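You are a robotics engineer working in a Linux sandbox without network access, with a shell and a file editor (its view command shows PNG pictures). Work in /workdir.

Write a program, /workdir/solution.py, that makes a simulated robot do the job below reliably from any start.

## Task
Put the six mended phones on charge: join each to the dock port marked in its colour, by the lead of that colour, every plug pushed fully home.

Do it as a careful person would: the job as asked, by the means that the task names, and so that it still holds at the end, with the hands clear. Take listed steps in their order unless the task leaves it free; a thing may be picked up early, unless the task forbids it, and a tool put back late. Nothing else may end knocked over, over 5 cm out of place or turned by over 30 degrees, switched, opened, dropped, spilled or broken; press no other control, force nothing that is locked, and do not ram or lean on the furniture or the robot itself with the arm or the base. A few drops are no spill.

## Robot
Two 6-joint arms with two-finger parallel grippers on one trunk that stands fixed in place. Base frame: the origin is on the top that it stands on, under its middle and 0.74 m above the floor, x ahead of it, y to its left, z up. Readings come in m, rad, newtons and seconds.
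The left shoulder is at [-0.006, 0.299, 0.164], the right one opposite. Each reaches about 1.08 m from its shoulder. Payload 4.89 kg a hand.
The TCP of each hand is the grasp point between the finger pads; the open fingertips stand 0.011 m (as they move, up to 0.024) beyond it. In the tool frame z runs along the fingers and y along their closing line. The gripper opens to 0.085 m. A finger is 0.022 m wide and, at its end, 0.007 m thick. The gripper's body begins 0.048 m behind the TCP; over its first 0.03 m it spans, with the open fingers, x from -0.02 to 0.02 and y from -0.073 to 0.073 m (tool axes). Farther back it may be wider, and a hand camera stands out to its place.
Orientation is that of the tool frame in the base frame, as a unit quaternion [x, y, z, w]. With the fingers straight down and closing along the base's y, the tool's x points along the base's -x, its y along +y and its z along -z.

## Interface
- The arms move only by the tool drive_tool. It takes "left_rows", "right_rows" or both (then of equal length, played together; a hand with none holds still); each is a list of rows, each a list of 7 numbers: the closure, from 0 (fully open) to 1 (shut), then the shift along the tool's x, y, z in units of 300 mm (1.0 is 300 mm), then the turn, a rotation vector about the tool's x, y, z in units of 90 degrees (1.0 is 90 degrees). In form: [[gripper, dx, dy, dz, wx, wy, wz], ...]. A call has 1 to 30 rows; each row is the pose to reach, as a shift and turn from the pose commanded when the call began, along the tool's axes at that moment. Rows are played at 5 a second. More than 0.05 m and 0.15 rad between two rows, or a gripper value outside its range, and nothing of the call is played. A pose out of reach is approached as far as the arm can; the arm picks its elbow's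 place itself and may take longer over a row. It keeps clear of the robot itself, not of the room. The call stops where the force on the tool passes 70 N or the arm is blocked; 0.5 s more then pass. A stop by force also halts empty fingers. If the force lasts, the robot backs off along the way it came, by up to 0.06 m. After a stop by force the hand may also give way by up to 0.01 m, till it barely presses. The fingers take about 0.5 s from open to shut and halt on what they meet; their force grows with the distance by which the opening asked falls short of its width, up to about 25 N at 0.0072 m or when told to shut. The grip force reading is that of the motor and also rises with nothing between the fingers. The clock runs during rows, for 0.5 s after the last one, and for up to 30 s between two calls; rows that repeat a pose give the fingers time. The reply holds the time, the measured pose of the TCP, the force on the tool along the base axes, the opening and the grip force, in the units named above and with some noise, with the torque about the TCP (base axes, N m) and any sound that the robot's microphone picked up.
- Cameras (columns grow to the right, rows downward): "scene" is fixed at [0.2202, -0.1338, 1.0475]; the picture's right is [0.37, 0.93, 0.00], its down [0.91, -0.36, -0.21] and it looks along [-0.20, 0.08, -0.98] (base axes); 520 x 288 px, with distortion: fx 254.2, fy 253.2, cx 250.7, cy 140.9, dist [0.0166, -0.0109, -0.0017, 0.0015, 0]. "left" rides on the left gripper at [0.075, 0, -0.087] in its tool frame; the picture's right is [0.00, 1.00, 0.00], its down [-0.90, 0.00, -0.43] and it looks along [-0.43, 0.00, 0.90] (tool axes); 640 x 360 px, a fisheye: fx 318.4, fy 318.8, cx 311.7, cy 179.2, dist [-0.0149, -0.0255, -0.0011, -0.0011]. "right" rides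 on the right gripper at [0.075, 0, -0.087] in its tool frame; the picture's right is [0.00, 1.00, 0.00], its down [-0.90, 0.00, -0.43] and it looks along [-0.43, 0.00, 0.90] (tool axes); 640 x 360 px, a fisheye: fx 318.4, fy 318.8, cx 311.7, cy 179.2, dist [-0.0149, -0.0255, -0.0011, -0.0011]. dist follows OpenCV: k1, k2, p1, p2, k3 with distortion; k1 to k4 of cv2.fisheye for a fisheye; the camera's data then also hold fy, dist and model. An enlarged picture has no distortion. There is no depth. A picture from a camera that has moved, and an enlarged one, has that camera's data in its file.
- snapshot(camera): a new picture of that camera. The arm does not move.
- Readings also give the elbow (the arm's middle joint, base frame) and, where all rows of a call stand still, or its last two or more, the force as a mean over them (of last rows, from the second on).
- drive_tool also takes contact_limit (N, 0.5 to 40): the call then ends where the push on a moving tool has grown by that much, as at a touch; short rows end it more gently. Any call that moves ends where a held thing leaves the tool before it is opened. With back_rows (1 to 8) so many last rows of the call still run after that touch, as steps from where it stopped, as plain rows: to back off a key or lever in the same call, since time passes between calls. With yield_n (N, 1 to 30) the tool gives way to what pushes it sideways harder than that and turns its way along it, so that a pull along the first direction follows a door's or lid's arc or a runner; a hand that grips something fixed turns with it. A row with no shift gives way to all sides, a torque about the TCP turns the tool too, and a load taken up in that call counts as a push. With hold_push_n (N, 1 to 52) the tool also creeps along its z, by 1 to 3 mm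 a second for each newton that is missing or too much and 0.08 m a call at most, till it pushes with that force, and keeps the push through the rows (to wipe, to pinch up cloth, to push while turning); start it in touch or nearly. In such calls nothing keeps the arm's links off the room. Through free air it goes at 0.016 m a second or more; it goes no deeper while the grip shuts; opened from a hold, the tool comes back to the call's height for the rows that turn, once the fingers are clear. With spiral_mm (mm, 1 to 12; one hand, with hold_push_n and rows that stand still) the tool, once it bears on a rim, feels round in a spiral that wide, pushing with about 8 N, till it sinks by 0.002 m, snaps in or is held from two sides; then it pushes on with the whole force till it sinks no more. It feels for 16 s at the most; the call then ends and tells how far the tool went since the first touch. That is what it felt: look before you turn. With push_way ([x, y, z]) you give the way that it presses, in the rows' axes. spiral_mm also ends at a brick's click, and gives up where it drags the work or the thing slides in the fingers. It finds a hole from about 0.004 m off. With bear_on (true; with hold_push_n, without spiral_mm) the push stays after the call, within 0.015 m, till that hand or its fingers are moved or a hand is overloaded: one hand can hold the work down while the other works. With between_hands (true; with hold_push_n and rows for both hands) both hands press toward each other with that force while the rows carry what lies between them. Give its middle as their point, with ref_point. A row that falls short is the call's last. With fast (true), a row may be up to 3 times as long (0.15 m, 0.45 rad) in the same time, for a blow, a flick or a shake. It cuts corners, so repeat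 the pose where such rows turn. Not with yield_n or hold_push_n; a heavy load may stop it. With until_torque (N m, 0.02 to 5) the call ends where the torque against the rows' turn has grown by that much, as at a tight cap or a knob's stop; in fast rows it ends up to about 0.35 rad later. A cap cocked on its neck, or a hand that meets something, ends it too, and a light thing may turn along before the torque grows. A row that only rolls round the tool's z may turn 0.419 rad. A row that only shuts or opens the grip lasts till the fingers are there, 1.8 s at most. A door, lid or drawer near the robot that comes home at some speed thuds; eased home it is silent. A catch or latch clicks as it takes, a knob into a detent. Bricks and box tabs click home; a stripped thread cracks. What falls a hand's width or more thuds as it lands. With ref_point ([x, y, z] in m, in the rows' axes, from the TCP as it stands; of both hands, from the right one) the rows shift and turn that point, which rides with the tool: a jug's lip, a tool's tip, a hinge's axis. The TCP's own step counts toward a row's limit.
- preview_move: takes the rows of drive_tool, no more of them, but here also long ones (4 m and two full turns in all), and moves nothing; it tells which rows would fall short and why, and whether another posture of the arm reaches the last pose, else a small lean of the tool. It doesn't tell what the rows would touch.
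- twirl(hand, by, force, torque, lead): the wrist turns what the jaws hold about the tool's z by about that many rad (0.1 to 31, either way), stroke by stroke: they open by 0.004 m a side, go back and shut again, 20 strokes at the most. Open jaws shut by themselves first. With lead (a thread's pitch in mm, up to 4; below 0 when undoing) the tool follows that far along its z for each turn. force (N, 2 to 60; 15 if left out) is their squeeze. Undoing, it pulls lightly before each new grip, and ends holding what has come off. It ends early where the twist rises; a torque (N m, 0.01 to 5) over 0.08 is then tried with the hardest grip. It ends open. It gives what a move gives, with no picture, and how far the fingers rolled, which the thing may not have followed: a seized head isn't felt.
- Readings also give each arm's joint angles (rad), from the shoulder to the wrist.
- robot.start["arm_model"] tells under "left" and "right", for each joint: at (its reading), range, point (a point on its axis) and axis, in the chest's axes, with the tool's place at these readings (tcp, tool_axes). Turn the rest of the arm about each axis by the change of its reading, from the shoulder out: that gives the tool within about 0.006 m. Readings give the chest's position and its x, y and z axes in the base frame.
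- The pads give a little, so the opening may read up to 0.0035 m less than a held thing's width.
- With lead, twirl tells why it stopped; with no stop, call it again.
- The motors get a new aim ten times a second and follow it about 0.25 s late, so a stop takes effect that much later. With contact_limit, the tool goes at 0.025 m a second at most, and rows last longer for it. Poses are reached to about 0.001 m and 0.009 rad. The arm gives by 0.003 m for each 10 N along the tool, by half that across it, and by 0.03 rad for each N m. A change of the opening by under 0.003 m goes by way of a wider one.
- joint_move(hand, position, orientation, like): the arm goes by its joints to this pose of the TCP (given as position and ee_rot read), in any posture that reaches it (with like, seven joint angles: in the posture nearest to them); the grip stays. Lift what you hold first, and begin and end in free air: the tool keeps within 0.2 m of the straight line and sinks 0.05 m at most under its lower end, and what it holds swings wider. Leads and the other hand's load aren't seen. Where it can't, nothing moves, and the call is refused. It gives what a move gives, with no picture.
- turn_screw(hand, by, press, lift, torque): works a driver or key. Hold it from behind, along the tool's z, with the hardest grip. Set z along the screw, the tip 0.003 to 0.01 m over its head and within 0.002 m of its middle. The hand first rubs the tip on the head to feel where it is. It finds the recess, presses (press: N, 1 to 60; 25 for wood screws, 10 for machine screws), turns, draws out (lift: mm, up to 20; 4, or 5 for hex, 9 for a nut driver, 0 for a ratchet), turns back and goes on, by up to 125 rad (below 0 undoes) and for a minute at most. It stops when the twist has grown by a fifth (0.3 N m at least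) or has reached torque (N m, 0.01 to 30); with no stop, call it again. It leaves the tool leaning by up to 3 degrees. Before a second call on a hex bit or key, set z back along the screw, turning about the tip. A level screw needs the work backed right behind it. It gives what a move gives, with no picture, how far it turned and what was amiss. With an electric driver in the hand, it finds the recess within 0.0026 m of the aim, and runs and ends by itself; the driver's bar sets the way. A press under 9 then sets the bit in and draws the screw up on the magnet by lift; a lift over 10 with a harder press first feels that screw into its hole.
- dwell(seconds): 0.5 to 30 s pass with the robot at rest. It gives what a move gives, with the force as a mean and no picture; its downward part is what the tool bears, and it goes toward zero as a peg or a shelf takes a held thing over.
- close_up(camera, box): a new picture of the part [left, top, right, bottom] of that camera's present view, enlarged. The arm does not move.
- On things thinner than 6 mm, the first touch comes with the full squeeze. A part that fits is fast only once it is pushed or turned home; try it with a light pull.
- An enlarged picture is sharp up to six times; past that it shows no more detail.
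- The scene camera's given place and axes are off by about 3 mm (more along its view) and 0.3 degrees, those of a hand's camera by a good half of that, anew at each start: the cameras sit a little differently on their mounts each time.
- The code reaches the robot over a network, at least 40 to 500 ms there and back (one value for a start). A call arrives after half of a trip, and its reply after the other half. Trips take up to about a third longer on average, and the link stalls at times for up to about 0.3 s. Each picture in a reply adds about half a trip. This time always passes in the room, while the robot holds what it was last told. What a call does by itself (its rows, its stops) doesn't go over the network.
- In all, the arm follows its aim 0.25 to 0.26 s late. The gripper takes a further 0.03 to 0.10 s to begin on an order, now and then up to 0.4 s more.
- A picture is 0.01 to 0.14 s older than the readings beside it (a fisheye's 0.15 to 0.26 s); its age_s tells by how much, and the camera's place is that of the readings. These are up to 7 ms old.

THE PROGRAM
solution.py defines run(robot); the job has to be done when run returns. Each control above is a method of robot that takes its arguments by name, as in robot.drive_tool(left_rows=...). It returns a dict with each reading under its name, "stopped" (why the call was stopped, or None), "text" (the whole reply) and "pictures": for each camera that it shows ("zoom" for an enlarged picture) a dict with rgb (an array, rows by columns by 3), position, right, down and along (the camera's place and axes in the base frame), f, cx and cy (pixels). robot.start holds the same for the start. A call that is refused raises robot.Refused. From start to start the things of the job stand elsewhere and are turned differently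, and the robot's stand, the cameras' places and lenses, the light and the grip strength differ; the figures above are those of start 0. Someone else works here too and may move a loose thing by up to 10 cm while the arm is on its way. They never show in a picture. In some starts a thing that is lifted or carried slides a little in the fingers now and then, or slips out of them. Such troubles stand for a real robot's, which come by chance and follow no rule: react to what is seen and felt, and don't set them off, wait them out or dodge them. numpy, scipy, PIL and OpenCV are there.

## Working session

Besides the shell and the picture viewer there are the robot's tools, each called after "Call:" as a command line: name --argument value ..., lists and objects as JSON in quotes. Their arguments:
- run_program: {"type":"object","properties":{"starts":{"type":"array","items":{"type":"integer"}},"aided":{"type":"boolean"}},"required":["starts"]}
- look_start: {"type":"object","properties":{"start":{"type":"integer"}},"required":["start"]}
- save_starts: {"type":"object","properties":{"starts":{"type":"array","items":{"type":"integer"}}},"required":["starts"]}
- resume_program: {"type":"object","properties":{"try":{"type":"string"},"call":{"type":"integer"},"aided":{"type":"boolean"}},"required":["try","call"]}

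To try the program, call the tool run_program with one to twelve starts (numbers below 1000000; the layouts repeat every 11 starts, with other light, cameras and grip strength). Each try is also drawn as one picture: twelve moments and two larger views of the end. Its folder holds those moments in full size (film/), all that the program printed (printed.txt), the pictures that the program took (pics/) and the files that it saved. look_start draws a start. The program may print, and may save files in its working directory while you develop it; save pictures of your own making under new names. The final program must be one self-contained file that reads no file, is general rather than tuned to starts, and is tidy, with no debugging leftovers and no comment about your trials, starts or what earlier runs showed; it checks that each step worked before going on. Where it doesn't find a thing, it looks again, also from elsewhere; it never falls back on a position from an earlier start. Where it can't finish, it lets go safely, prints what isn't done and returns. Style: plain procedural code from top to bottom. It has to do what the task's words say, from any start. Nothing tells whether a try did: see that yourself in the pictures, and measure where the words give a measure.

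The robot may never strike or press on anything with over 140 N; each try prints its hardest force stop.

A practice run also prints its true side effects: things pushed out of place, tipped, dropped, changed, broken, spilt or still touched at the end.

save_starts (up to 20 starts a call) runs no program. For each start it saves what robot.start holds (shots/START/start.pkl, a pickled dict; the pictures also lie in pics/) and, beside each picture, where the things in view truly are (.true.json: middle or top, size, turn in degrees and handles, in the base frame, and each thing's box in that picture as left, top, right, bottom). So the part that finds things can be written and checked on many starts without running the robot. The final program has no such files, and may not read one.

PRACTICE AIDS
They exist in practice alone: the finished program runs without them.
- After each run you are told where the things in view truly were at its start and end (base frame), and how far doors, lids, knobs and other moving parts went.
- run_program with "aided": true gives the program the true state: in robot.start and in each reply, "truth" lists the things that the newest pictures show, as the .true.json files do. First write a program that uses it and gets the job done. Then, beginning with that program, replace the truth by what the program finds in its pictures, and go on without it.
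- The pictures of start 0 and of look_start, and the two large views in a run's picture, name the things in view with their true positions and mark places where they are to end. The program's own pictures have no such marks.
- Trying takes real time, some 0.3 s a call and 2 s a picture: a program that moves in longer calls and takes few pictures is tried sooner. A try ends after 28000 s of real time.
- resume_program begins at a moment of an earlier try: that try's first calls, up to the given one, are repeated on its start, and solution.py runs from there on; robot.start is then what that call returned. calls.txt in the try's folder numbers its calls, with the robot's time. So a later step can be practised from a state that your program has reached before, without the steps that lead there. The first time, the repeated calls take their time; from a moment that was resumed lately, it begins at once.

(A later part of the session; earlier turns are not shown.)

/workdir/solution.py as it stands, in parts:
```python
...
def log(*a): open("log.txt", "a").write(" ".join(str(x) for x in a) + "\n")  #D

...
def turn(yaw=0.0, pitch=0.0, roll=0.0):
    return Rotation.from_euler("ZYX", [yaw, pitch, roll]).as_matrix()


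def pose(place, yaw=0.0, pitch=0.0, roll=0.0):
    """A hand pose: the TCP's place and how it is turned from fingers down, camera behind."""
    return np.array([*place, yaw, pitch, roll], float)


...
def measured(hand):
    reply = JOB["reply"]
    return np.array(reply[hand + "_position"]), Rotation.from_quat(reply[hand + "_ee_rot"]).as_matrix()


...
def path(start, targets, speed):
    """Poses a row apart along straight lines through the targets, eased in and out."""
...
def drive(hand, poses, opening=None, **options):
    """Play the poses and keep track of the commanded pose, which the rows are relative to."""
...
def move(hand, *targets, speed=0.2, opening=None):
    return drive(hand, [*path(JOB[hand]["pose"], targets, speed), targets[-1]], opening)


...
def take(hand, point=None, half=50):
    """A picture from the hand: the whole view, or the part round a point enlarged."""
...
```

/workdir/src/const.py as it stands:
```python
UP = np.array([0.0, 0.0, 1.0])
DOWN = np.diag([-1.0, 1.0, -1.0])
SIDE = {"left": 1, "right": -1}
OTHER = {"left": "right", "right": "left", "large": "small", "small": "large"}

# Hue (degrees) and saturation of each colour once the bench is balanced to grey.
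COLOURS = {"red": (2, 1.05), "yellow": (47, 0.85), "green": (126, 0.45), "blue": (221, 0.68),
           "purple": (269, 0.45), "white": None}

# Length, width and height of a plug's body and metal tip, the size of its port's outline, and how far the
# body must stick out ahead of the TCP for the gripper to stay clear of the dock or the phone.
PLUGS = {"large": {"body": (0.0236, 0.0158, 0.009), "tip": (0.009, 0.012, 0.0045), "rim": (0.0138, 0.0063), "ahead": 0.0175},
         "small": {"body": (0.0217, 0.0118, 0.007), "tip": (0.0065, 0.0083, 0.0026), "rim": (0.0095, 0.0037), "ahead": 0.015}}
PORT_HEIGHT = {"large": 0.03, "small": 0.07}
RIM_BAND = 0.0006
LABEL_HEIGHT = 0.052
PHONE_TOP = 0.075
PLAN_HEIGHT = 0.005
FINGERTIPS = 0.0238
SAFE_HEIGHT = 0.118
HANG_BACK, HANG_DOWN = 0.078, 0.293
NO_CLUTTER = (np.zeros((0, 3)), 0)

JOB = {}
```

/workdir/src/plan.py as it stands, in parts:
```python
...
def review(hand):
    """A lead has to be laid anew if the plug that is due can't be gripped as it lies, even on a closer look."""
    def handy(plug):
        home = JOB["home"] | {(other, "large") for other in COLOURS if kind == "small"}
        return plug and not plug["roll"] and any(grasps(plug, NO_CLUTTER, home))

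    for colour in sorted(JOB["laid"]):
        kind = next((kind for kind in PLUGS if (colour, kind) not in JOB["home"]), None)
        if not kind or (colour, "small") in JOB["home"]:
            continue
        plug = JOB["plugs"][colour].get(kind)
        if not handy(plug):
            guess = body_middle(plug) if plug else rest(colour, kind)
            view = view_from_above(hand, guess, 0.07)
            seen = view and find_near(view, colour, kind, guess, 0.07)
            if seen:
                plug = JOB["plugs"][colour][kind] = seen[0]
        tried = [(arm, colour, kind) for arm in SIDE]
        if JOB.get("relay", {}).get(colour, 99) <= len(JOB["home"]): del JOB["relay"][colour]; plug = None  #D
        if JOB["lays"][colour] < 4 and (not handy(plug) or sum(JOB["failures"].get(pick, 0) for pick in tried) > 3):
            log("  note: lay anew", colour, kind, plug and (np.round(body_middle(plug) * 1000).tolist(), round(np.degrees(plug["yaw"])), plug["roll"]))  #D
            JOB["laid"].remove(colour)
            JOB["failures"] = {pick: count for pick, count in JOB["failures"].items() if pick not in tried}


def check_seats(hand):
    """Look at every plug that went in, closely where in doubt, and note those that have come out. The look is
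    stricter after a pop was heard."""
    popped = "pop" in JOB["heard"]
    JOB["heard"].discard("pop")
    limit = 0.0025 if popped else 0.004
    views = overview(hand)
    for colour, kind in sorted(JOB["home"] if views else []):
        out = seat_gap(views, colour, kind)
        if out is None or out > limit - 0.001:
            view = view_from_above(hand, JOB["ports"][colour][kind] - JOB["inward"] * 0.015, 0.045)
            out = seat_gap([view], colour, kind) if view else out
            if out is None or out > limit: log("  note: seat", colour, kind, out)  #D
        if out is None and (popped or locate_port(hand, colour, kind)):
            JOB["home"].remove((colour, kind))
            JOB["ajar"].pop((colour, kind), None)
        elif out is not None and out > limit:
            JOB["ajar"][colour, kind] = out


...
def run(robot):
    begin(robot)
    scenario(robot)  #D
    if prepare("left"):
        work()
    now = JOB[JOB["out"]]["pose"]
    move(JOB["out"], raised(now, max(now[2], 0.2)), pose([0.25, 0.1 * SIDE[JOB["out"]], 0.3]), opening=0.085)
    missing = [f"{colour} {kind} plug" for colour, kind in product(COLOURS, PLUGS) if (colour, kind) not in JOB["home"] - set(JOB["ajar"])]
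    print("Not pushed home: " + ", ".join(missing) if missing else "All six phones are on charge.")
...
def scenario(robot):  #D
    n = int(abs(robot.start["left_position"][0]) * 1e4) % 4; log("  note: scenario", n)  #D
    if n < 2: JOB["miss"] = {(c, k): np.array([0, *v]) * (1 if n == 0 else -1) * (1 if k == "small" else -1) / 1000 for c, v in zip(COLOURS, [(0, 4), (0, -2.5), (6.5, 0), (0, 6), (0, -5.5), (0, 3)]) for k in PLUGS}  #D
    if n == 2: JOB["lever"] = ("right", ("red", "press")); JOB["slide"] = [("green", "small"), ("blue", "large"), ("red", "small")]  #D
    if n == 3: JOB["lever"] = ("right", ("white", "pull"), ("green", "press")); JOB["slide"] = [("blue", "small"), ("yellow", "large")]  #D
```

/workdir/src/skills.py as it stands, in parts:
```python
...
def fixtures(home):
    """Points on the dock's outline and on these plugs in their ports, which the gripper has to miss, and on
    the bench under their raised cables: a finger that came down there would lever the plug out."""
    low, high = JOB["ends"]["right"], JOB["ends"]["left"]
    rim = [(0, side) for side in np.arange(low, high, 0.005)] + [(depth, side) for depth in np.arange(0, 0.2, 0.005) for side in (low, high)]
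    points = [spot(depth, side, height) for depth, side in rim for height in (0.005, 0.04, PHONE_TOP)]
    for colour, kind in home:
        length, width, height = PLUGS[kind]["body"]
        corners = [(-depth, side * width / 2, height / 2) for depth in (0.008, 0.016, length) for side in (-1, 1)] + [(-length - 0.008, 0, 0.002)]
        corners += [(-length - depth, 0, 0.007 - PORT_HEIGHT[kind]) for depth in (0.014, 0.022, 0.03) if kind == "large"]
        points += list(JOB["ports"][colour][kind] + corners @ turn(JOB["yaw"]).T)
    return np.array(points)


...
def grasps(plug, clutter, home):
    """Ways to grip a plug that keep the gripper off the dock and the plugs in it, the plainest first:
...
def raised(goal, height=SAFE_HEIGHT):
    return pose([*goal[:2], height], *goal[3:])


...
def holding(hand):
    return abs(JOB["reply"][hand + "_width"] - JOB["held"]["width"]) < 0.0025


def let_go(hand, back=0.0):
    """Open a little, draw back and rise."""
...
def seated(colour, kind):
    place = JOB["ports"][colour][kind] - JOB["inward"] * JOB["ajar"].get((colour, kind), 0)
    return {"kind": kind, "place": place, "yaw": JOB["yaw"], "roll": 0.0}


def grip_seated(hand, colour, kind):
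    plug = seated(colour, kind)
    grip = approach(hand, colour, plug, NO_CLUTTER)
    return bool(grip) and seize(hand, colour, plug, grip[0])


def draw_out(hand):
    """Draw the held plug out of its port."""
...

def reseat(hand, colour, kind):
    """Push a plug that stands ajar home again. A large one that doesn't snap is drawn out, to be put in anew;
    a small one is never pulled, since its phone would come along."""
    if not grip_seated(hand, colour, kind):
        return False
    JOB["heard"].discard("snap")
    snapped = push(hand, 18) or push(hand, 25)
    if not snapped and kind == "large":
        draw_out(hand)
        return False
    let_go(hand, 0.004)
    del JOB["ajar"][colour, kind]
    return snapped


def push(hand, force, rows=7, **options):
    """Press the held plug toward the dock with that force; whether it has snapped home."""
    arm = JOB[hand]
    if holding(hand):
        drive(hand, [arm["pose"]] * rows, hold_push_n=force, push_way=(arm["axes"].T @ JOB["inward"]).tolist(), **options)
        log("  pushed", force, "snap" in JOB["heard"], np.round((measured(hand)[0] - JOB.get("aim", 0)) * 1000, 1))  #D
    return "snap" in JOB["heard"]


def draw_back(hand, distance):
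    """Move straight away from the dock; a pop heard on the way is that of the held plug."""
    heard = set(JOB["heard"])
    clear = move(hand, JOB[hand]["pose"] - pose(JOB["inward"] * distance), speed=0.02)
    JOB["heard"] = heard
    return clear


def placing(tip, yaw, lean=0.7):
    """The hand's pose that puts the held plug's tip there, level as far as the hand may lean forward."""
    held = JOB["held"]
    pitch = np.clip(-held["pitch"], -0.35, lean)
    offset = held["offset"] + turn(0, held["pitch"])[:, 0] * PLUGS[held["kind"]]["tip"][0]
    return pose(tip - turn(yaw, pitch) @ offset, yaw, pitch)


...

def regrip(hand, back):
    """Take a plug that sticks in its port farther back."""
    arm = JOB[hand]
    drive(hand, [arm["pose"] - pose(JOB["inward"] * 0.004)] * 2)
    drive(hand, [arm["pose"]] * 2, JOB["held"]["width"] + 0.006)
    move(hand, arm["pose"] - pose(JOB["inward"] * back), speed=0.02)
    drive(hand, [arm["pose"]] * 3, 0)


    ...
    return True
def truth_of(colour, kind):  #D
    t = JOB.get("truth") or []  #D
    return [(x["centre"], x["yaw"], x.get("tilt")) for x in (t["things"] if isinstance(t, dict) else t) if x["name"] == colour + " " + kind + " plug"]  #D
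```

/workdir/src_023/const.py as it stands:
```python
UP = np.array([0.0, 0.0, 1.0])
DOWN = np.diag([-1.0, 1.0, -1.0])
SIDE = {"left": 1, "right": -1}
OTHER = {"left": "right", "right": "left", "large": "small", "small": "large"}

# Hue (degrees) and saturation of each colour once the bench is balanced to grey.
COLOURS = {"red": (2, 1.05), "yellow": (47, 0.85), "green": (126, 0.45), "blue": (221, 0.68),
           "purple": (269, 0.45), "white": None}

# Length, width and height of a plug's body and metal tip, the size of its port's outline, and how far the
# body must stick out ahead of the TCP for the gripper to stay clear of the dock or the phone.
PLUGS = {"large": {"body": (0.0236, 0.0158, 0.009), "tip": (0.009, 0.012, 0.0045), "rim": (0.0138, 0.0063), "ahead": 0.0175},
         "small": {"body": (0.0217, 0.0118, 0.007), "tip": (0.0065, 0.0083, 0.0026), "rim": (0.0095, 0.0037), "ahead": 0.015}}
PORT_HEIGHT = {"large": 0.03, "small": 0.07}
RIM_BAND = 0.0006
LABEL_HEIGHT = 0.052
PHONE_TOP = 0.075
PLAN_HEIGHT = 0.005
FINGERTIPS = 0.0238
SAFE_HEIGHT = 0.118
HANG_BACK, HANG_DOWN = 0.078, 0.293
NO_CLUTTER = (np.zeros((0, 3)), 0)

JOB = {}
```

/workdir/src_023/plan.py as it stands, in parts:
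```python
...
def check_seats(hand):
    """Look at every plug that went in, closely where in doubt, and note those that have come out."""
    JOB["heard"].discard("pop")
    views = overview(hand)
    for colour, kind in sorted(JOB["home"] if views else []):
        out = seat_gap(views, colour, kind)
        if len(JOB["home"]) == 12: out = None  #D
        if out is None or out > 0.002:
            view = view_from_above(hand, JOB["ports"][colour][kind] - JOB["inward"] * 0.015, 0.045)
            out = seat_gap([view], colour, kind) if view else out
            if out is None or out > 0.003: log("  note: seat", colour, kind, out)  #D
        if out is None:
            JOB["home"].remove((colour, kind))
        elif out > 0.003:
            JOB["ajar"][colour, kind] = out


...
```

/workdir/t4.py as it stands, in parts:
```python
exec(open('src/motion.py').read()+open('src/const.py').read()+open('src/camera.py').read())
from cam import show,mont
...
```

```bash
cd /workdir && cp -r src src_025 && python - <<'E'
import re
s=open('src/skills.py').read()
a=s.index('def reseat('); b=s.index('def push(')
s=s[:a]+'''def reseat(hand, colour, kind):
    """Push a plug that stands ajar home again. A large one that is out of its latch and doesn't snap is drawn
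    out, to be put in anew; a small one is never pulled, since its phone would come along."""
    if not grip_seated(hand, colour, kind):
        return False
    JOB["heard"].discard("snap")
    if not (push(hand, 18) or push(hand, 22)) and kind == "large" and JOB["ajar"][colour, kind] > 0.0055:
        draw_out(hand)
        return False
    let_go(hand, 0.004)
    del JOB["ajar"][colour, kind]
    return True


'''+s[b:]
s=s.replace('''def push(hand, force, rows=7, **options):''','''def push(hand, force):''').replace('''[arm["pose"]] * rows, hold_push_n=force, push_way=(arm["axes"].T @ JOB["inward"]).tolist(), **options)''','''[arm["pose"]] * 7, hold_push_n=force, push_way=(arm["axes"].T @ JOB["inward"]).tolist())''')
a=s.index('def regrip('); b=s.index('def truth_of(')
s=s[:a]+'''def regrip(hand):
    """Take a plug that sits in its port anew and farther back: it rights itself, and the hand gains room to push."""
    arm = JOB[hand]
    log("  note: regrip")  #D
    drive(hand, [arm["pose"]] * 2, JOB["held"]["width"] + 0.006)
    move(hand, arm["pose"] - pose(JOB["inward"] * 0.004), speed=0.02)
    drive(hand, [arm["pose"]] * 3, 0)


def insert(hand):
    """Feel the held plug into its port, push it till it snaps home, and let go. Only the snap counts, since
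    a small plug can sink just as far under its phone."""
    held, arm = JOB["held"], JOB[hand]
    port, length = JOB["ports"][held["colour"]][held["kind"]], PLUGS[held["kind"]]["tip"][0]
    port = port + JOB.get("miss", {}).pop((held["colour"], held["kind"]), 0)  #D

    def aim(depth, rise=0.0):
        return placing(port + JOB["inward"] * depth + UP * rise, JOB["yaw"], 0.02)

    def reached():
        return (measured(hand)[0] - aim(0)[:3]) @ JOB["inward"]

    stand = aim(-0.012 - 0.8 * port[2])
    height = max(stand[2], arm["pose"][2], 0.07)
    route = [raised(arm["pose"], height), raised(stand, height), stand]
    JOB["heard"].discard("snap")
    for rise in PLUGS[held["kind"]]["search"]:
        if not move(hand, *route, aim(-0.008, rise), speed=0.06) or not holding(hand):
            break
        if route: take(hand, port - JOB["inward"] * 0.025, 75); JOB["aim"] = aim(0)[:3]; log("  grip", truth_of(held["colour"], held["kind"]))  #D
        route = []
        drive(hand, path(arm["pose"], [aim(length, rise)], 0.008), contact_limit=4)
        log("  touch", np.round((measured(hand)[0] - aim(0)[:3]) * 1000, 1))  #D
        inside = min(reached(), length) + 0.0013
        if push(hand, 11) or reached() > inside:
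            tight = not push(hand, 18)
            snapped = push(hand, 25) if tight else True
            if snapped and tight or reached() > length + 0.0025:
                regrip(hand)
                push(hand, 22)
            if "snap" in JOB["heard"]:
                let_go(hand, 0.004)
                return True
        draw_back(hand, max(reached(), 0) + 0.008)
    draw_back(hand, 0.012)
    return False
'''+s[b:]
open('src/skills.py','w').write(s)
s=open('src/const.py').read()
a=s.index('# Length, width'); b=s.index('PORT_HEIGHT')
s=s[:a]+'''# Length, width and height of a plug's body and metal tip, the size of its port's outline, how far the body must
# stick out ahead of the TCP for the gripper to stay clear of the dock or the phone, and the heights above the
# port's middle that are tried in turn.
PLUGS = {"large": {"body": (0.0236, 0.0158, 0.009), "tip": (0.009, 0.012, 0.0045), "rim": (0.0138, 0.0063),
                   "ahead": 0.0175, "search": (0, 0.003, -0.003)},
         "small": {"body": (0.0217, 0.0118, 0.007), "tip": (0.0065, 0.0083, 0.0026), "rim": (0.0095, 0.0037),
                   "ahead": 0.015, "search": (0, 0.0025, -0.002)}}
'''+s[b:]
open('src/const.py','w').write(s)
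s=open('src/plan.py').read()
s=s.replace('''        if JOB["lays"][colour] < 4 and (not handy(plug) or''','''        free = kind == "large" or any(grasps(seated(colour, "large"), NO_CLUTTER, JOB["home"] - {(colour, "large")}))
        if free and JOB["lays"][colour] < 4 and (not handy(plug) or''')
s=s.replace('''note those that have come out. The look is
    stricter after a pop was heard."""''','''note those that have come out."""''')
s=s.replace('''    limit = 0.0025 if popped else 0.004
''','')
s=s.replace('out > limit - 0.001','out > 0.0015').replace('out > limit','out > 0.0025')
s=s.replace('    scenario(robot)  #D\n','')
open('src/plan.py','w').write(s)
E
./build.sh; grep -n "scenario\|limit" solution.py | cut -c1-120; cat lg.sh
```

```text
1264 solution.py
775:    if drive(hand, path(JOB[hand]["pose"], [near], 0.025), contact_limit=5):
776:        drive(hand, path(JOB[hand]["pose"], [goal], 0.008), contact_limit=3)
965:        drive(hand, path(arm["pose"], [aim(length, rise)], 0.008), contact_limit=4)
1260:def scenario(robot):  #D
1261:    n = int(abs(robot.start["left_position"][0]) * 1e4) % 4; log("  note: scenario", n)  #D
#!/bin/bash
# brief log with view numbers
awk '/^    view/{v=$2; next} /^    /{next} /^  rim|^  ports|^blocked/{next} /^  lead/{if(!L) next} {print "["v"] "$0}' L=$2 /workdir/runs/$1*/log.txt | sed 's/np.float64(\([0-9.]\{1,6\}\)[0-9]*)/\1/g' | cut -c1-${3:-190}
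```

Call:
run_program --starts '[44,45,46,47,48,49,50,51,52,53,54]'

```text
start 44: the program ran to its end; ended at 1004 s after 601 calls; force stops 0; side effects: none; picture: runs/026_start44/film.png
truly, at the start (base frame, m): red charging lead middle [0.084, 0.049, 0.002]; red small plug middle [0.171, 0.055, 0.004], turned -101.0 degrees; red large plug middle [0.162, 0.01, 0.005], turned -101.0 degrees; yellow charging lead middle [0.062, 0.281, 0.002]; yellow small plug middle [0.15, 0.274, 0.004], turned -109.0 degrees; yellow large plug middle [0.134, 0.231, 0.005], turned -109.0 degrees; green charging lead middle [0.1, -0.173, 0.002]; green small plug middle [0.166, -0.121, 0.004], turned -61.0 degrees; green large plug middle [0.189, -0.161, 0.005], turned -61.0 degrees; blue charging lead middle [0.067, 0.172, 0.002]; blue small plug middle [0.154, 0.18, 0.004], turned -99.0 degrees; blue large plug middle [0.146, 0.135, 0.005], turned -99.0 degrees; white charging lead middle [0.029, -0.268, 0.002]; white small plug middle [0.095, -0.211, 0.004], turned -65.0 degrees; white large plug middle [0.115, -0.253, 0.005], turned -65.0 degrees; purple charging lead middle [0.057, -0.07, 0.002]
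truly, at the end (base frame, m): red charging lead middle [0.131, 0.172, 0.037]; red small plug middle [0.208, 0.236, 0.07], turned -90.0 degrees; red large plug middle [0.208, 0.104, 0.03], turned -90.0 degrees; yellow charging lead middle [0.135, 0.17, 0.028]; yellow small plug middle [0.208, 0.148, 0.069], turned -90.0 degrees; yellow large plug middle [0.208, 0.192, 0.03], turned -90.0 degrees; green charging lead middle [0.129, 0.048, 0.031]; green small plug middle [0.208, 0.059, 0.07], turned -90.0 degrees; green large plug middle [0.208, 0.016, 0.03], turned -90.0 degrees; blue charging lead middle [0.134, -0.092, 0.03]; blue small plug middle [0.208, -0.028, 0.07], turned -90.0 degrees; blue large plug middle [0.208, -0.16, 0.031], turned -90.0 degrees; white charging lead middle [0.139, -0.095, 0.03]; white small plug middle [0.208, -0.117, 0.069], turned -90.0 degrees; white large plug middle [0.208, -0.072, 0.031], turned -90.0 degrees; purple charging lead middle [0.128, -0.219, 0.03]
All six phones are on charge.

start 45: the program ran to its end; ended at 907 s after 557 calls; force stops 0; side effects: none; picture: runs/026_start45/film.png
truly, at the start (base frame, m): red charging lead middle [0.017, 0.072, 0.002]; red small plug middle [0.102, 0.053, 0.004], turned -118.0 degrees; red large plug middle [0.081, 0.012, 0.005], turned -118.0 degrees; yellow charging lead middle [0.019, 0.234, 0.002]; yellow small plug middle [0.093, 0.281, 0.004], turned -73.0 degrees; yellow large plug middle [0.107, 0.237, 0.005], turned -73.0 degrees; green charging lead middle [0.109, -0.141, 0.002]; green small plug middle [0.194, -0.122, 0.004], turned -92.0 degrees; green large plug middle [0.193, -0.168, 0.005], turned -92.0 degrees; blue charging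 lead middle [0.113, 0.184, 0.002]; blue small plug middle [0.169, 0.251, 0.004], turned -55.0 degrees; blue large plug middle [0.196, 0.214, 0.005], turned -55.0 degrees; white charging lead middle [0.008, -0.215, 0.002]; white small plug middle [0.093, -0.195, 0.004], turned -92.0 degrees; white large plug middle [0.092, -0.241, 0.005], turned -92.0 degrees; purple charging lead middle [0.116, -0.002, 0.002]
truly, at the end (base frame, m): red charging lead middle [0.132, 0.173, 0.031]; red small plug middle [0.208, 0.236, 0.07], turned -90.0 degrees; red large plug middle [0.208, 0.104, 0.029], turned -91.0 degrees; yellow charging lead middle [0.138, 0.173, 0.03]; yellow small plug middle [0.208, 0.148, 0.069], turned -90.0 degrees; yellow large plug middle [0.208, 0.192, 0.03], turned -90.0 degrees; green charging lead middle [0.129, 0.044, 0.027]; green small plug middle [0.207, 0.061, 0.069], turned -90.0 degrees; green large plug middle [0.208, 0.016, 0.03], turned -90.0 degrees; blue charging lead middle [0.132, -0.092, 0.036]; blue small plug middle [0.208, -0.028, 0.07], turned -90.0 degrees; blue large plug middle [0.208, -0.16, 0.031], turned -90.0 degrees; white charging lead middle [0.136, -0.094, 0.028]; white small plug middle [0.208, -0.116, 0.069], turned -90.0 degrees; white large plug middle [0.208, -0.072, 0.031], turned -90.0 degrees; purple charging lead middle [0.141, -0.258, 0.03]
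All six phones are on charge.

start 46: the program ran to its end; ended at 993 s after 575 calls; force stops 0; side effects: none; picture: runs/026_start46/film.png
truly, at the start (base frame, m): red charging lead middle [0.013, 0.066, 0.003]; red small plug middle [0.098, 0.089, 0.004], turned -91.0 degrees; red large plug middle [0.099, 0.042, 0.005], turned -91.0 degrees; yellow charging lead middle [-0.005, 0.19, 0.002]; yellow small plug middle [0.049, 0.259, 0.004], turned -53.0 degrees; yellow large plug middle [0.077, 0.222, 0.005], turned -53.0 degrees; green charging lead middle [0.088, -0.184, 0.002]; green small plug middle [0.158, -0.135, 0.004], turned -66.0 degrees; green large plug middle [0.177, -0.177, 0.005], turned -66.0 degrees; blue charging lead middle [0.104, 0.099, 0.002]; blue small plug middle [0.19, 0.083, 0.004], turned -115.0 degrees; blue large plug middle [0.171, 0.041, 0.005], turned -115.0 degrees; white charging lead middle [0.002, -0.27, 0.002]; white small plug middle [0.075, -0.223, 0.004], turned -72.0 degrees; white large plug middle [0.09, -0.267, 0.005], turned -72.0 degrees; purple charging lead middle [0.103, -0.065, 0.002]
truly, at the end (base frame, m): red charging lead middle [0.131, 0.172, 0.036]; red small plug middle [0.208, 0.236, 0.07], turned -89.0 degrees; red large plug middle [0.208, 0.104, 0.03], turned -90.0 degrees; yellow charging lead middle [0.136, 0.172, 0.028]; yellow small plug middle [0.208, 0.148, 0.069], turned -90.0 degrees; yellow large plug middle [0.208, 0.192, 0.03], turned -90.0 degrees; green charging lead middle [0.129, 0.051, 0.032]; green small plug middle [0.208, 0.061, 0.07], turned -90.0 degrees; green large plug middle [0.209, 0.016, 0.03], turned -90.0 degrees; blue charging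 lead middle [0.131, -0.092, 0.037]; blue small plug middle [0.208, -0.027, 0.07], turned -90.0 degrees; blue large plug middle [0.208, -0.16, 0.031], turned -90.0 degrees; white charging lead middle [0.136, -0.095, 0.028]; white small plug middle [0.208, -0.116, 0.069], turned -90.0 degrees; white large plug middle [0.209, -0.072, 0.03], turned -90.0 degrees; purple charging lead middle [0.129, -0.219, 0.029]
All six phones are on charge.

start 47: the program ran to its end; ended at 1144 s after 543 calls; force stops 0; side effects: none; picture: runs/026_start47/film.png
truly, at the start (base frame, m): red charging lead middle [0.071, 0.064, 0.002]; red small plug middle [0.158, 0.055, 0.004], turned -108.0 degrees; red large plug middle [0.144, 0.014, 0.005], turned -111.0 degrees; yellow charging lead middle [0.081, 0.241, 0.002]; yellow small plug middle [0.147, 0.298, 0.004], turned -65.0 degrees; yellow large plug middle [0.167, 0.257, 0.005], turned -65.0 degrees; green charging lead middle [0.041, -0.153, 0.002]; green small plug middle [0.127, -0.136, 0.004], turned -94.0 degrees; green large plug middle [0.124, -0.182, 0.005], turned -94.0 degrees; blue charging lead middle [0.079, 0.148, 0.002]; blue small plug middle [0.159, 0.195, 0.004], turned -70.0 degrees; blue large plug middle [0.161, 0.147, 0.005], turned -69.0 degrees; white charging lead middle [0.108, -0.268, 0.002]; white small plug middle [0.183, -0.223, 0.004], turned -74.0 degrees; white large plug middle [0.196, -0.267, 0.005], turned -74.0 degrees; purple charging lead middle [0.024, -0.067, 0.002]
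truly, at the end (base frame, m): red charging lead middle [0.131, 0.172, 0.037]; red small plug middle [0.208, 0.236, 0.07], turned -90.0 degrees; red large plug middle [0.208, 0.104, 0.03], turned -90.0 degrees; yellow charging lead middle [0.135, 0.17, 0.029]; yellow small plug middle [0.208, 0.148, 0.069], turned -90.0 degrees; yellow large plug middle [0.208, 0.192, 0.03], turned -90.0 degrees; green charging lead middle [0.128, 0.042, 0.031]; green small plug middle [0.208, 0.06, 0.07], turned -90.0 degrees; green large plug middle [0.209, 0.016, 0.03], turned -90.0 degrees; blue charging lead middle [0.134, -0.092, 0.028]; blue small plug middle [0.208, -0.028, 0.069], turned -90.0 degrees; blue large plug middle [0.209, -0.16, 0.03], turned -90.0 degrees; white charging lead middle [0.139, -0.097, 0.03]; white small plug middle [0.208, -0.117, 0.07], turned -90.0 degrees; white large plug middle [0.208, -0.072, 0.03], turned -90.0 degrees; purple charging lead middle [0.128, -0.22, 0.03]
All six phones are on charge.

start 48: the program ran to its end; ended at 932 s after 547 calls; force stops 0; side effects: none; picture: runs/026_start48/film.png
truly, at the start (base frame, m): red charging lead middle [0.111, 0.072, 0.002]; red small plug middle [0.199, 0.064, 0.004], turned -110.0 degrees; red large plug middle [0.183, 0.021, 0.005], turned -110.0 degrees; yellow charging lead middle [0.106, 0.255, 0.002]; yellow small plug middle [0.174, 0.311, 0.004], turned -66.0 degrees; yellow large plug middle [0.193, 0.269, 0.005], turned -66.0 degrees; green charging lead middle [0.063, -0.117, 0.003]; green small plug middle [0.148, -0.136, 0.004], turned -118.0 degrees; green large plug middle [0.127, -0.177, 0.005], turned -118.0 degrees; blue charging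 lead middle [0.06, 0.149, 0.002]; blue small plug middle [0.126, 0.205, 0.004], turned -65.0 degrees; blue large plug middle [0.146, 0.163, 0.005], turned -65.0 degrees; white charging lead middle [0.115, -0.285, 0.002]; white small plug middle [0.197, -0.257, 0.004], turned -86.0 degrees; white large plug middle [0.2, -0.303, 0.005], turned -86.0 degrees; purple charging lead middle [0.064, -0.064, 0.003]
truly, at the end (base frame, m): red charging lead middle [0.131, 0.172, 0.037]; red small plug middle [0.208, 0.236, 0.07], turned -90.0 degrees; red large plug middle [0.208, 0.104, 0.03], turned -90.0 degrees; yellow charging lead middle [0.135, 0.171, 0.029]; yellow small plug middle [0.208, 0.148, 0.069], turned -90.0 degrees; yellow large plug middle [0.208, 0.192, 0.03], turned -90.0 degrees; green charging lead middle [0.128, 0.043, 0.03]; green small plug middle [0.208, 0.059, 0.07], turned -90.0 degrees; green large plug middle [0.209, 0.016, 0.03], turned -90.0 degrees; blue charging lead middle [0.134, -0.092, 0.029]; blue small plug middle [0.208, -0.027, 0.069], turned -90.0 degrees; blue large plug middle [0.208, -0.16, 0.031], turned -90.0 degrees; white charging lead middle [0.139, -0.096, 0.03]; white small plug middle [0.208, -0.117, 0.07], turned -90.0 degrees; white large plug middle [0.208, -0.072, 0.031], turned -90.0 degrees; purple charging lead middle [0.129, -0.22, 0.029]
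All six phones are on charge.

start 49: the program ran to its end; ended at 969 s after 543 calls; force stops 0; side effects: none; picture: runs/026_start49/film.png
truly, at the start (base frame, m): red charging lead middle [0.104, 0.004, 0.002]; red small plug middle [0.171, 0.06, 0.004], turned -65.0 degrees; red large plug middle [0.191, 0.018, 0.005], turned -65.0 degrees; yellow charging lead middle [-0.009, 0.278, 0.002]; yellow small plug middle [0.078, 0.263, 0.004], turned -115.0 degrees; yellow large plug middle [0.059, 0.221, 0.005], turned -115.0 degrees; green charging lead middle [-0.018, -0.126, 0.002]; green small plug middle [0.065, -0.1, 0.004], turned -88.0 degrees; green large plug middle [0.067, -0.146, 0.005], turned -88.0 degrees; blue charging lead middle [-0.013, 0.15, 0.002]; blue small plug middle [0.075, 0.145, 0.004], turned -108.0 degrees; blue large plug middle [0.06, 0.101, 0.005], turned -108.0 degrees; white charging lead middle [0.029, -0.266, 0.002]; white small plug middle [0.09, -0.203, 0.004], turned -59.0 degrees; white large plug middle [0.113, -0.243, 0.005], turned -59.0 degrees; purple charging lead middle [0.113, -0.079, 0.002]
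truly, at the end (base frame, m): red charging lead middle [0.132, 0.173, 0.03]; red small plug middle [0.208, 0.237, 0.069], turned -90.0 degrees; red large plug middle [0.208, 0.104, 0.03], turned -90.0 degrees; yellow charging lead middle [0.138, 0.173, 0.029]; yellow small plug middle [0.208, 0.148, 0.07], turned -90.0 degrees; yellow large plug middle [0.208, 0.192, 0.03], turned -90.0 degrees; green charging lead middle [0.129, 0.04, 0.03]; green small plug middle [0.208, 0.06, 0.07], turned -90.0 degrees; green large plug middle [0.209, 0.016, 0.03], turned -90.0 degrees; blue charging lead middle [0.133, -0.091, 0.03]; blue small plug middle [0.208, -0.028, 0.07], turned -90.0 degrees; blue large plug middle [0.209, -0.16, 0.03], turned -90.0 degrees; white charging lead middle [0.139, -0.093, 0.029]; white small plug middle [0.208, -0.116, 0.07], turned -90.0 degrees; white large plug middle [0.208, -0.072, 0.03], turned -90.0 degrees; purple charging lead middle [0.128, -0.219, 0.029]
All six phones are on charge.

start 50: the program ran to its end; ended at 919 s after 547 calls; force stops 0; side effects: none; picture: runs/026_start50/film.png
truly, at the start (base frame, m): red charging lead middle [0.05, 0.071, 0.003]; red small plug middle [0.137, 0.064, 0.004], turned -111.0 degrees; red large plug middle [0.121, 0.021, 0.005], turned -109.0 degrees; yellow charging lead middle [0.032, 0.235, 0.003]; yellow small plug middle [0.119, 0.26, 0.004], turned -89.0 degrees; yellow large plug middle [0.115, 0.202, 0.005], turned -95.0 degrees; green charging lead middle [0.075, -0.101, 0.002]; green small plug middle [0.159, -0.127, 0.004], turned -123.0 degrees; green large plug middle [0.134, -0.166, 0.005], turned -122.0 degrees; blue charging lead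 middle [0.104, 0.194, 0.002]; blue small plug middle [0.181, 0.229, 0.004], turned -85.0 degrees; blue large plug middle [0.194, 0.182, 0.005], turned -83.0 degrees; white charging lead middle [0.06, -0.272, 0.002]; white small plug middle [0.137, -0.229, 0.004], turned -76.0 degrees; white large plug middle [0.148, -0.274, 0.005], turned -76.0 degrees; purple charging lead middle [0.111, 0.011, 0.002]
truly, at the end (base frame, m): red charging lead middle [0.131, 0.171, 0.036]; red small plug middle [0.208, 0.236, 0.07], turned -90.0 degrees; red large plug middle [0.208, 0.104, 0.03], turned -90.0 degrees; yellow charging lead middle [0.136, 0.171, 0.033]; yellow small plug middle [0.208, 0.148, 0.069], turned -90.0 degrees; yellow large plug middle [0.208, 0.192, 0.03], turned -90.0 degrees; green charging lead middle [0.128, 0.043, 0.031]; green small plug middle [0.208, 0.059, 0.07], turned -90.0 degrees; green large plug middle [0.209, 0.016, 0.03], turned -90.0 degrees; blue charging lead middle [0.134, -0.092, 0.029]; blue small plug middle [0.208, -0.028, 0.069], turned -90.0 degrees; blue large plug middle [0.208, -0.16, 0.031], turned -91.0 degrees; white charging lead middle [0.139, -0.094, 0.03]; white small plug middle [0.208, -0.116, 0.069], turned -90.0 degrees; white large plug middle [0.209, -0.072, 0.03], turned -90.0 degrees; purple charging lead middle [0.129, -0.219, 0.029]
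All six phones are on charge.

start 51: the program ran to its end; ended at 1257 s after 674 calls; force stops 0; side effects: none; picture: runs/026_start51/film.png
truly, at the start (base frame, m): red charging lead middle [0.104, 0.017, 0.002]; red small plug middle [0.185, 0.052, 0.004], turned -82.0 degrees; red large plug middle [0.192, 0.007, 0.005], turned -82.0 degrees; yellow charging lead middle [0.071, 0.283, 0.002]; yellow small plug middle [0.159, 0.285, 0.004], turned -103.0 degrees; yellow large plug middle [0.148, 0.241, 0.005], turned -103.0 degrees; green charging lead middle [-0.023, -0.086, 0.002]; green small plug middle [0.059, -0.054, 0.004], turned -84.0 degrees; green large plug middle [0.064, -0.1, 0.005], turned -84.0 degrees; blue charging lead middle [0.08, 0.178, 0.002]; blue small plug middle [0.166, 0.166, 0.004], turned -113.0 degrees; blue large plug middle [0.148, 0.123, 0.005], turned -113.0 degrees; white charging lead middle [0.054, -0.249, 0.002]; white small plug middle [0.137, -0.276, 0.004], turned -123.0 degrees; white large plug middle [0.112, -0.314, 0.005], turned -123.0 degrees; purple charging lead middle [0.117, -0.129, 0.002]
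truly, at the end (base frame, m): red charging lead middle [0.131, 0.173, 0.038]; red small plug middle [0.208, 0.236, 0.07], turned -90.0 degrees; red large plug middle [0.208, 0.104, 0.03], turned -90.0 degrees; yellow charging lead middle [0.135, 0.17, 0.029]; yellow small plug middle [0.208, 0.148, 0.069], turned -90.0 degrees; yellow large plug middle [0.208, 0.192, 0.03], turned -90.0 degrees; green charging lead middle [0.128, 0.04, 0.032]; green small plug middle [0.208, 0.06, 0.07], turned -90.0 degrees; green large plug middle [0.208, 0.016, 0.03], turned -90.0 degrees; blue charging lead middle [0.134, -0.093, 0.029]; blue small plug middle [0.208, -0.028, 0.069], turned -90.0 degrees; blue large plug middle [0.208, -0.16, 0.031], turned -90.0 degrees; white charging lead middle [0.14, -0.096, 0.029]; white small plug middle [0.208, -0.116, 0.071], turned -90.0 degrees; white large plug middle [0.209, -0.072, 0.03], turned -90.0 degrees; purple charging lead middle [0.134, -0.22, 0.031]
All six phones are on charge.

start 52: the program ran to its end; ended at 958 s after 547 calls; force stops 0; side effects: none; picture: runs/026_start52/film.png
truly, at the start (base frame, m): red charging lead middle [0.07, 0.057, 0.002]; red small plug middle [0.158, 0.06, 0.004], turned -103.0 degrees; red large plug middle [0.148, 0.015, 0.005], turned -103.0 degrees; yellow charging lead middle [0.013, 0.267, 0.002]; yellow small plug middle [0.096, 0.297, 0.004], turned -85.0 degrees; yellow large plug middle [0.1, 0.251, 0.005], turned -85.0 degrees; green charging lead middle [-0.011, -0.073, 0.003]; green small plug middle [0.076, -0.056, 0.004], turned -92.0 degrees; green large plug middle [0.07, -0.1, 0.005], turned -92.0 degrees; blue charging lead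 middle [0.026, 0.164, 0.002]; blue small plug middle [0.112, 0.18, 0.004], turned -95.0 degrees; blue large plug middle [0.108, 0.134, 0.005], turned -95.0 degrees; white charging lead middle [0.121, -0.241, 0.002]; white small plug middle [0.2, -0.278, 0.004], turned -130.0 degrees; white large plug middle [0.171, -0.313, 0.005], turned -130.0 degrees; purple charging lead middle [0.072, -0.06, 0.002]
truly, at the end (base frame, m): red charging lead middle [0.132, 0.171, 0.032]; red small plug middle [0.208, 0.236, 0.07], turned -90.0 degrees; red large plug middle [0.208, 0.104, 0.03], turned -90.0 degrees; yellow charging lead middle [0.137, 0.171, 0.031]; yellow small plug middle [0.208, 0.148, 0.069], turned -90.0 degrees; yellow large plug middle [0.208, 0.192, 0.03], turned -90.0 degrees; green charging lead middle [0.128, 0.044, 0.03]; green small plug middle [0.208, 0.061, 0.07], turned -90.0 degrees; green large plug middle [0.209, 0.016, 0.03], turned -90.0 degrees; blue charging lead middle [0.134, -0.093, 0.029]; blue small plug middle [0.208, -0.028, 0.069], turned -90.0 degrees; blue large plug middle [0.209, -0.16, 0.03], turned -90.0 degrees; white charging lead middle [0.139, -0.097, 0.028]; white small plug middle [0.208, -0.116, 0.07], turned -90.0 degrees; white large plug middle [0.208, -0.072, 0.029], turned -90.0 degrees; purple charging lead middle [0.129, -0.219, 0.03]
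All six phones are on charge.

start 53: the program ran to its end; ended at 975 s after 552 calls; force stops 0; side effects: none; picture: runs/026_start53/film.png
truly, at the start (base frame, m): red charging lead middle [0.024, 0.067, 0.002]; red small plug middle [0.112, 0.073, 0.004], turned -101.0 degrees; red large plug middle [0.103, 0.028, 0.005], turned -101.0 degrees; yellow charging lead middle [0.016, 0.239, 0.003]; yellow small plug middle [0.103, 0.267, 0.004], turned -86.0 degrees; yellow large plug middle [0.098, 0.211, 0.005], turned -92.0 degrees; green charging lead middle [0.084, -0.161, 0.002]; green small plug middle [0.17, -0.145, 0.004], turned -95.0 degrees; green large plug middle [0.166, -0.191, 0.005], turned -96.0 degrees; blue charging lead middle [0.105, 0.208, 0.002]; blue small plug middle [0.192, 0.201, 0.004], turned -110.0 degrees; blue large plug middle [0.177, 0.157, 0.005], turned -109.0 degrees; white charging lead middle [0.022, -0.216, 0.002]; white small plug middle [0.107, -0.235, 0.004], turned -118.0 degrees; white large plug middle [0.086, -0.276, 0.005], turned -118.0 degrees; purple charging lead middle [0.116, -0.088, 0.002]
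truly, at the end (base frame, m): red charging lead middle [0.132, 0.171, 0.031]; red small plug middle [0.208, 0.236, 0.07], turned -90.0 degrees; red large plug middle [0.208, 0.104, 0.029], turned -90.0 degrees; yellow charging lead middle [0.137, 0.17, 0.031]; yellow small plug middle [0.208, 0.148, 0.069], turned -90.0 degrees; yellow large plug middle [0.208, 0.192, 0.03], turned -90.0 degrees; green charging lead middle [0.128, 0.043, 0.03]; green small plug middle [0.208, 0.06, 0.07], turned -90.0 degrees; green large plug middle [0.209, 0.016, 0.03], turned -90.0 degrees; blue charging lead middle [0.134, -0.093, 0.03]; blue small plug middle [0.208, -0.028, 0.069], turned -90.0 degrees; blue large plug middle [0.208, -0.16, 0.031], turned -91.0 degrees; white charging lead middle [0.139, -0.097, 0.03]; white small plug middle [0.208, -0.116, 0.069], turned -90.0 degrees; white large plug middle [0.209, -0.072, 0.03], turned -90.0 degrees; purple charging lead middle [0.129, -0.219, 0.029]
All six phones are on charge.

start 54: the program ran to its end; ended at 891 s after 543 calls; force stops 0; side effects: none; picture: runs/026_start54/film.png
truly, at the start (base frame, m): red charging lead middle [0.099, 0.058, 0.002]; red small plug middle [0.183, 0.084, 0.004], turned -88.0 degrees; red large plug middle [0.185, 0.038, 0.005], turned -88.0 degrees; yellow charging lead middle [-0.033, 0.185, 0.002]; yellow small plug middle [0.054, 0.198, 0.004], turned -96.0 degrees; yellow large plug middle [0.049, 0.152, 0.005], turned -96.0 degrees; green charging lead middle [0.03, -0.164, 0.003]; green small plug middle [0.115, -0.139, 0.004], turned -89.0 degrees; green large plug middle [0.113, -0.187, 0.005], turned -88.0 degrees; blue charging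 lead middle [0.108, 0.17, 0.003]; blue small plug middle [0.156, 0.238, 0.004], turned -53.0 degrees; blue large plug middle [0.184, 0.201, 0.005], turned -53.0 degrees; white charging lead middle [0.097, -0.276, 0.002]; white small plug middle [0.177, -0.241, 0.004], turned -81.0 degrees; white large plug middle [0.184, -0.287, 0.005], turned -81.0 degrees; purple charging lead middle [0.116, -0.187, 0.002]
truly, at the end (base frame, m): red charging lead middle [0.13, 0.172, 0.037]; red small plug middle [0.208, 0.236, 0.07], turned -90.0 degrees; red large plug middle [0.208, 0.104, 0.03], turned -90.0 degrees; yellow charging lead middle [0.135, 0.169, 0.029]; yellow small plug middle [0.208, 0.148, 0.069], turned -90.0 degrees; yellow large plug middle [0.208, 0.192, 0.03], turned -90.0 degrees; green charging lead middle [0.128, 0.043, 0.032]; green small plug middle [0.208, 0.06, 0.07], turned -90.0 degrees; green large plug middle [0.208, 0.016, 0.031], turned -90.0 degrees; blue charging lead middle [0.133, -0.095, 0.039]; blue small plug middle [0.208, -0.028, 0.07], turned -90.0 degrees; blue large plug middle [0.209, -0.16, 0.03], turned -90.0 degrees; white charging lead middle [0.136, -0.101, 0.03]; white small plug middle [0.208, -0.116, 0.069], turned -90.0 degrees; white large plug middle [0.208, -0.072, 0.031], turned -90.0 degrees; purple charging lead middle [0.128, -0.22, 0.032]
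All six phones are on charge.
```

```bash
cd /workdir && python fl.py 026 | cut -c1-420; ls runs/026_start44 runs/026_start44/film | grep -v "^v[0-9]" | tr '\n' ' '; grep -h "^  seat" runs/026*/log.txt | awk '$5<0.9{print $3,$4}' | sort -k1,1 -k2,2n | awk '{a[$1]=a[$1]" "$2} END{for(k in a)print k,a[k]}'
```

```text
026_start44 Lwl> Rbl> Ryl Rrl Rgl Lpl Lgl Lgl Lwl Rbl Rws Rys Rgs Lps Lbs Rrs t 993.8 | All six phones are on charge.
  v52  note: lay anew green small ([186.0, 79.0, 4.0], 13, 0.0)
  D v52 | left green large port | short -0.2 | v52 ['heard: pop'] | v53 tilt None | touch [0.8 -0.3 0.4] | p 11 - [5.5 0.4 0.6] | p 18 snap [10.4 0.3 0.7]
  v57  note: lay anew green small ([181.0, 86.0, 4.0], 17, 0.0)
  D v57 | left green large port | short 1.9 | v57 ['heard: pop'] | v58 tilt None | touch [-0. 0.1 -0.2] | p 11 - [4.7 0.6 0. ] | p 18 snap [9.2 0.6 0.1]
026_start45 Lwl> Lpl Rbl> Ryl Rrl Rgl Lwl Rbl Rws Rgs Rys Lps Lbs Rrs t 897.0 | All six phones are on charge.
  D v72 | right green small port | v75 (188,74,9° s0.88 c0.0) | short 0.2 | v76 tilt None | touch [3.2 0.1 -1. ] | p 11 - [5.3 -0. -0.7] | p 18 snap [9.4 0.1 -0.7] | note: regrip | p 22 snap [12.5 0.7 0.7]
026_start46 Lpl> Rbl> Rrl> Ryl Rrl Lgl Lwl Lpl Rbl Rws Rgs Rys Lps Lbs Rrs t 982.5 | All six phones are on charge.
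026_start47 Lwl> Rbl> Ryl Rrl Lgl Lpl Lwl Rbl Rys Rws Rgs Lps Lbs Rrs t 1128.4 | All six phones are on charge.
026_start48 Lwl> Lpl Rbl> Ryl Rrl Rgl Lwl Rbl Rws Rys Rgs Lps Lbs Rrs t 921.5 | All six phones are on charge.
  D v30 | right yellow large port | v33 (193,268,24° s0.86 c0.0) | short -0.1 | v34 tilt None | touch [1.7 -0.3 -0.1] | p 11 - [7.1 0.7 0.2] | p 18 snap [11.9 0.4 0.3] | note: regrip | p 22 snap [12.9 0.6 0.3]
026_start49 Lwl> Lpl Rbl> Ryl Rrl Rgl Lwl Rbl Rys Rws Rgs Lps Lbs Rrs t 957.9 | All six phones are on charge.
026_start50 Lpl> Rbl> Ryl Rrl Lgl Lwl Lpl Rbl Rys Rws Rgs Lps Lbs Rrs t 908.7 | All six phones are on charge.
  D v72 | right white small port | v75 (163,-125,-73° s0.96 c0.0) | short 1.0 | v76 tilt None | touch [3.2 0.6 -1. ] | p 11 - [5.1 0.5 -0.7] | p 18 snap [9.2 0.5 -0.7] | note: regrip | p 22 snap [12. 1. -0.6]
026_start51 Lpl>! Rbl> Ryl! Ryl Rrl Rgl Lwl>! Lpl> Lwl! Lws Rwl Rbl Lpl Lws Lgs Lps Lys Lbs Rrs t 1243.5 | All six phones are on charge.
  F v9 | left purple large aside | v10 (171,-191,-32° s0.87 c0.0) | short 0.3 | stopped in row 9 (left hand): the held thing left the tool; the commanded pose is now the 
  F v23 | right yellow large port | v26 (148,241,-13° s0.86 c0.0) | short 0.8 | v26 ['heard: thud']
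  F v50 | left white large aside | no reach 9
  F v57 | left white large port | no reach 9
026_start52 Lpl> Rbl> Ryl Rrl Rgl Lwl Lpl Rbl Rgs Rws Rys Lps Lbs Rrs t 946.8 | All six phones are on charge.
026_start53 Lpl> Rbl> Ryl Rrl Lgl Lwl Lpl Rbl Rws Rys Rgs Lps Lbs Rrs t 963.8 | All six phones are on charge.
026_start54 Lwl> Rbl> Ryl Rrl Lgl Lpl Lwl Rbl Rws Rys Rgs Lps Lbs Rrs t 881.0 | All six phones are on charge.
runs/026_start44: calls.txt film film.png log.txt pics printed.txt solution.py  runs/026_start44/film: 00_0s.png 01_39s.png 02_79s.png 03_110s.png 04_165s.png 05_237s.png 06_326s.png 07_459s.png 08_631s.png 09_738s.png 10_865s.png 11_1004s.png small  -1.9 -1.9 -1.7 -1.6 -1.6 -1.5 -1.4 -1.4 -1.3 -1.3 -1.2 -1.0 -1.0 -1.0 -0.9 -0.9 -0.9 -0.9 -0.8 -0.8 -0.7 -0.6 -0.6 -0.6 -0.6 -0.6 -0.5 -0.5 -0.5 -0.4 -0.4 -0.3 -0.3 -0.3 -0.3 -0.2 -0.2 -0.2 -0.2 -0.1 -0.1 -0.0 -0.0 0.0 0.1 0.1 0.1 0.2 0.2 0.2 0.3 0.3 0.4 0.4 0.5 0.9
large  -2.0 -1.7 -1.7 -1.4 -1.4 -1.3 -1.3 -1.3 -1.1 -1.1 -1.0 -1.0 -0.9 -0.9 -0.8 -0.7 -0.7 -0.7 -0.6 -0.6 -0.5 -0.5 -0.4 -0.4 -0.4 -0.4 -0.4 -0.1 -0.1 -0.0 0.0 0.1 0.1 0.2 0.2 0.2 0.2 0.2 0.2 0.2 0.3 0.3 0.3 0.4 0.4 0.5 0.5 0.5 0.5 0.6 0.6 0.7 0.7 0.8 0.8 0.9
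```

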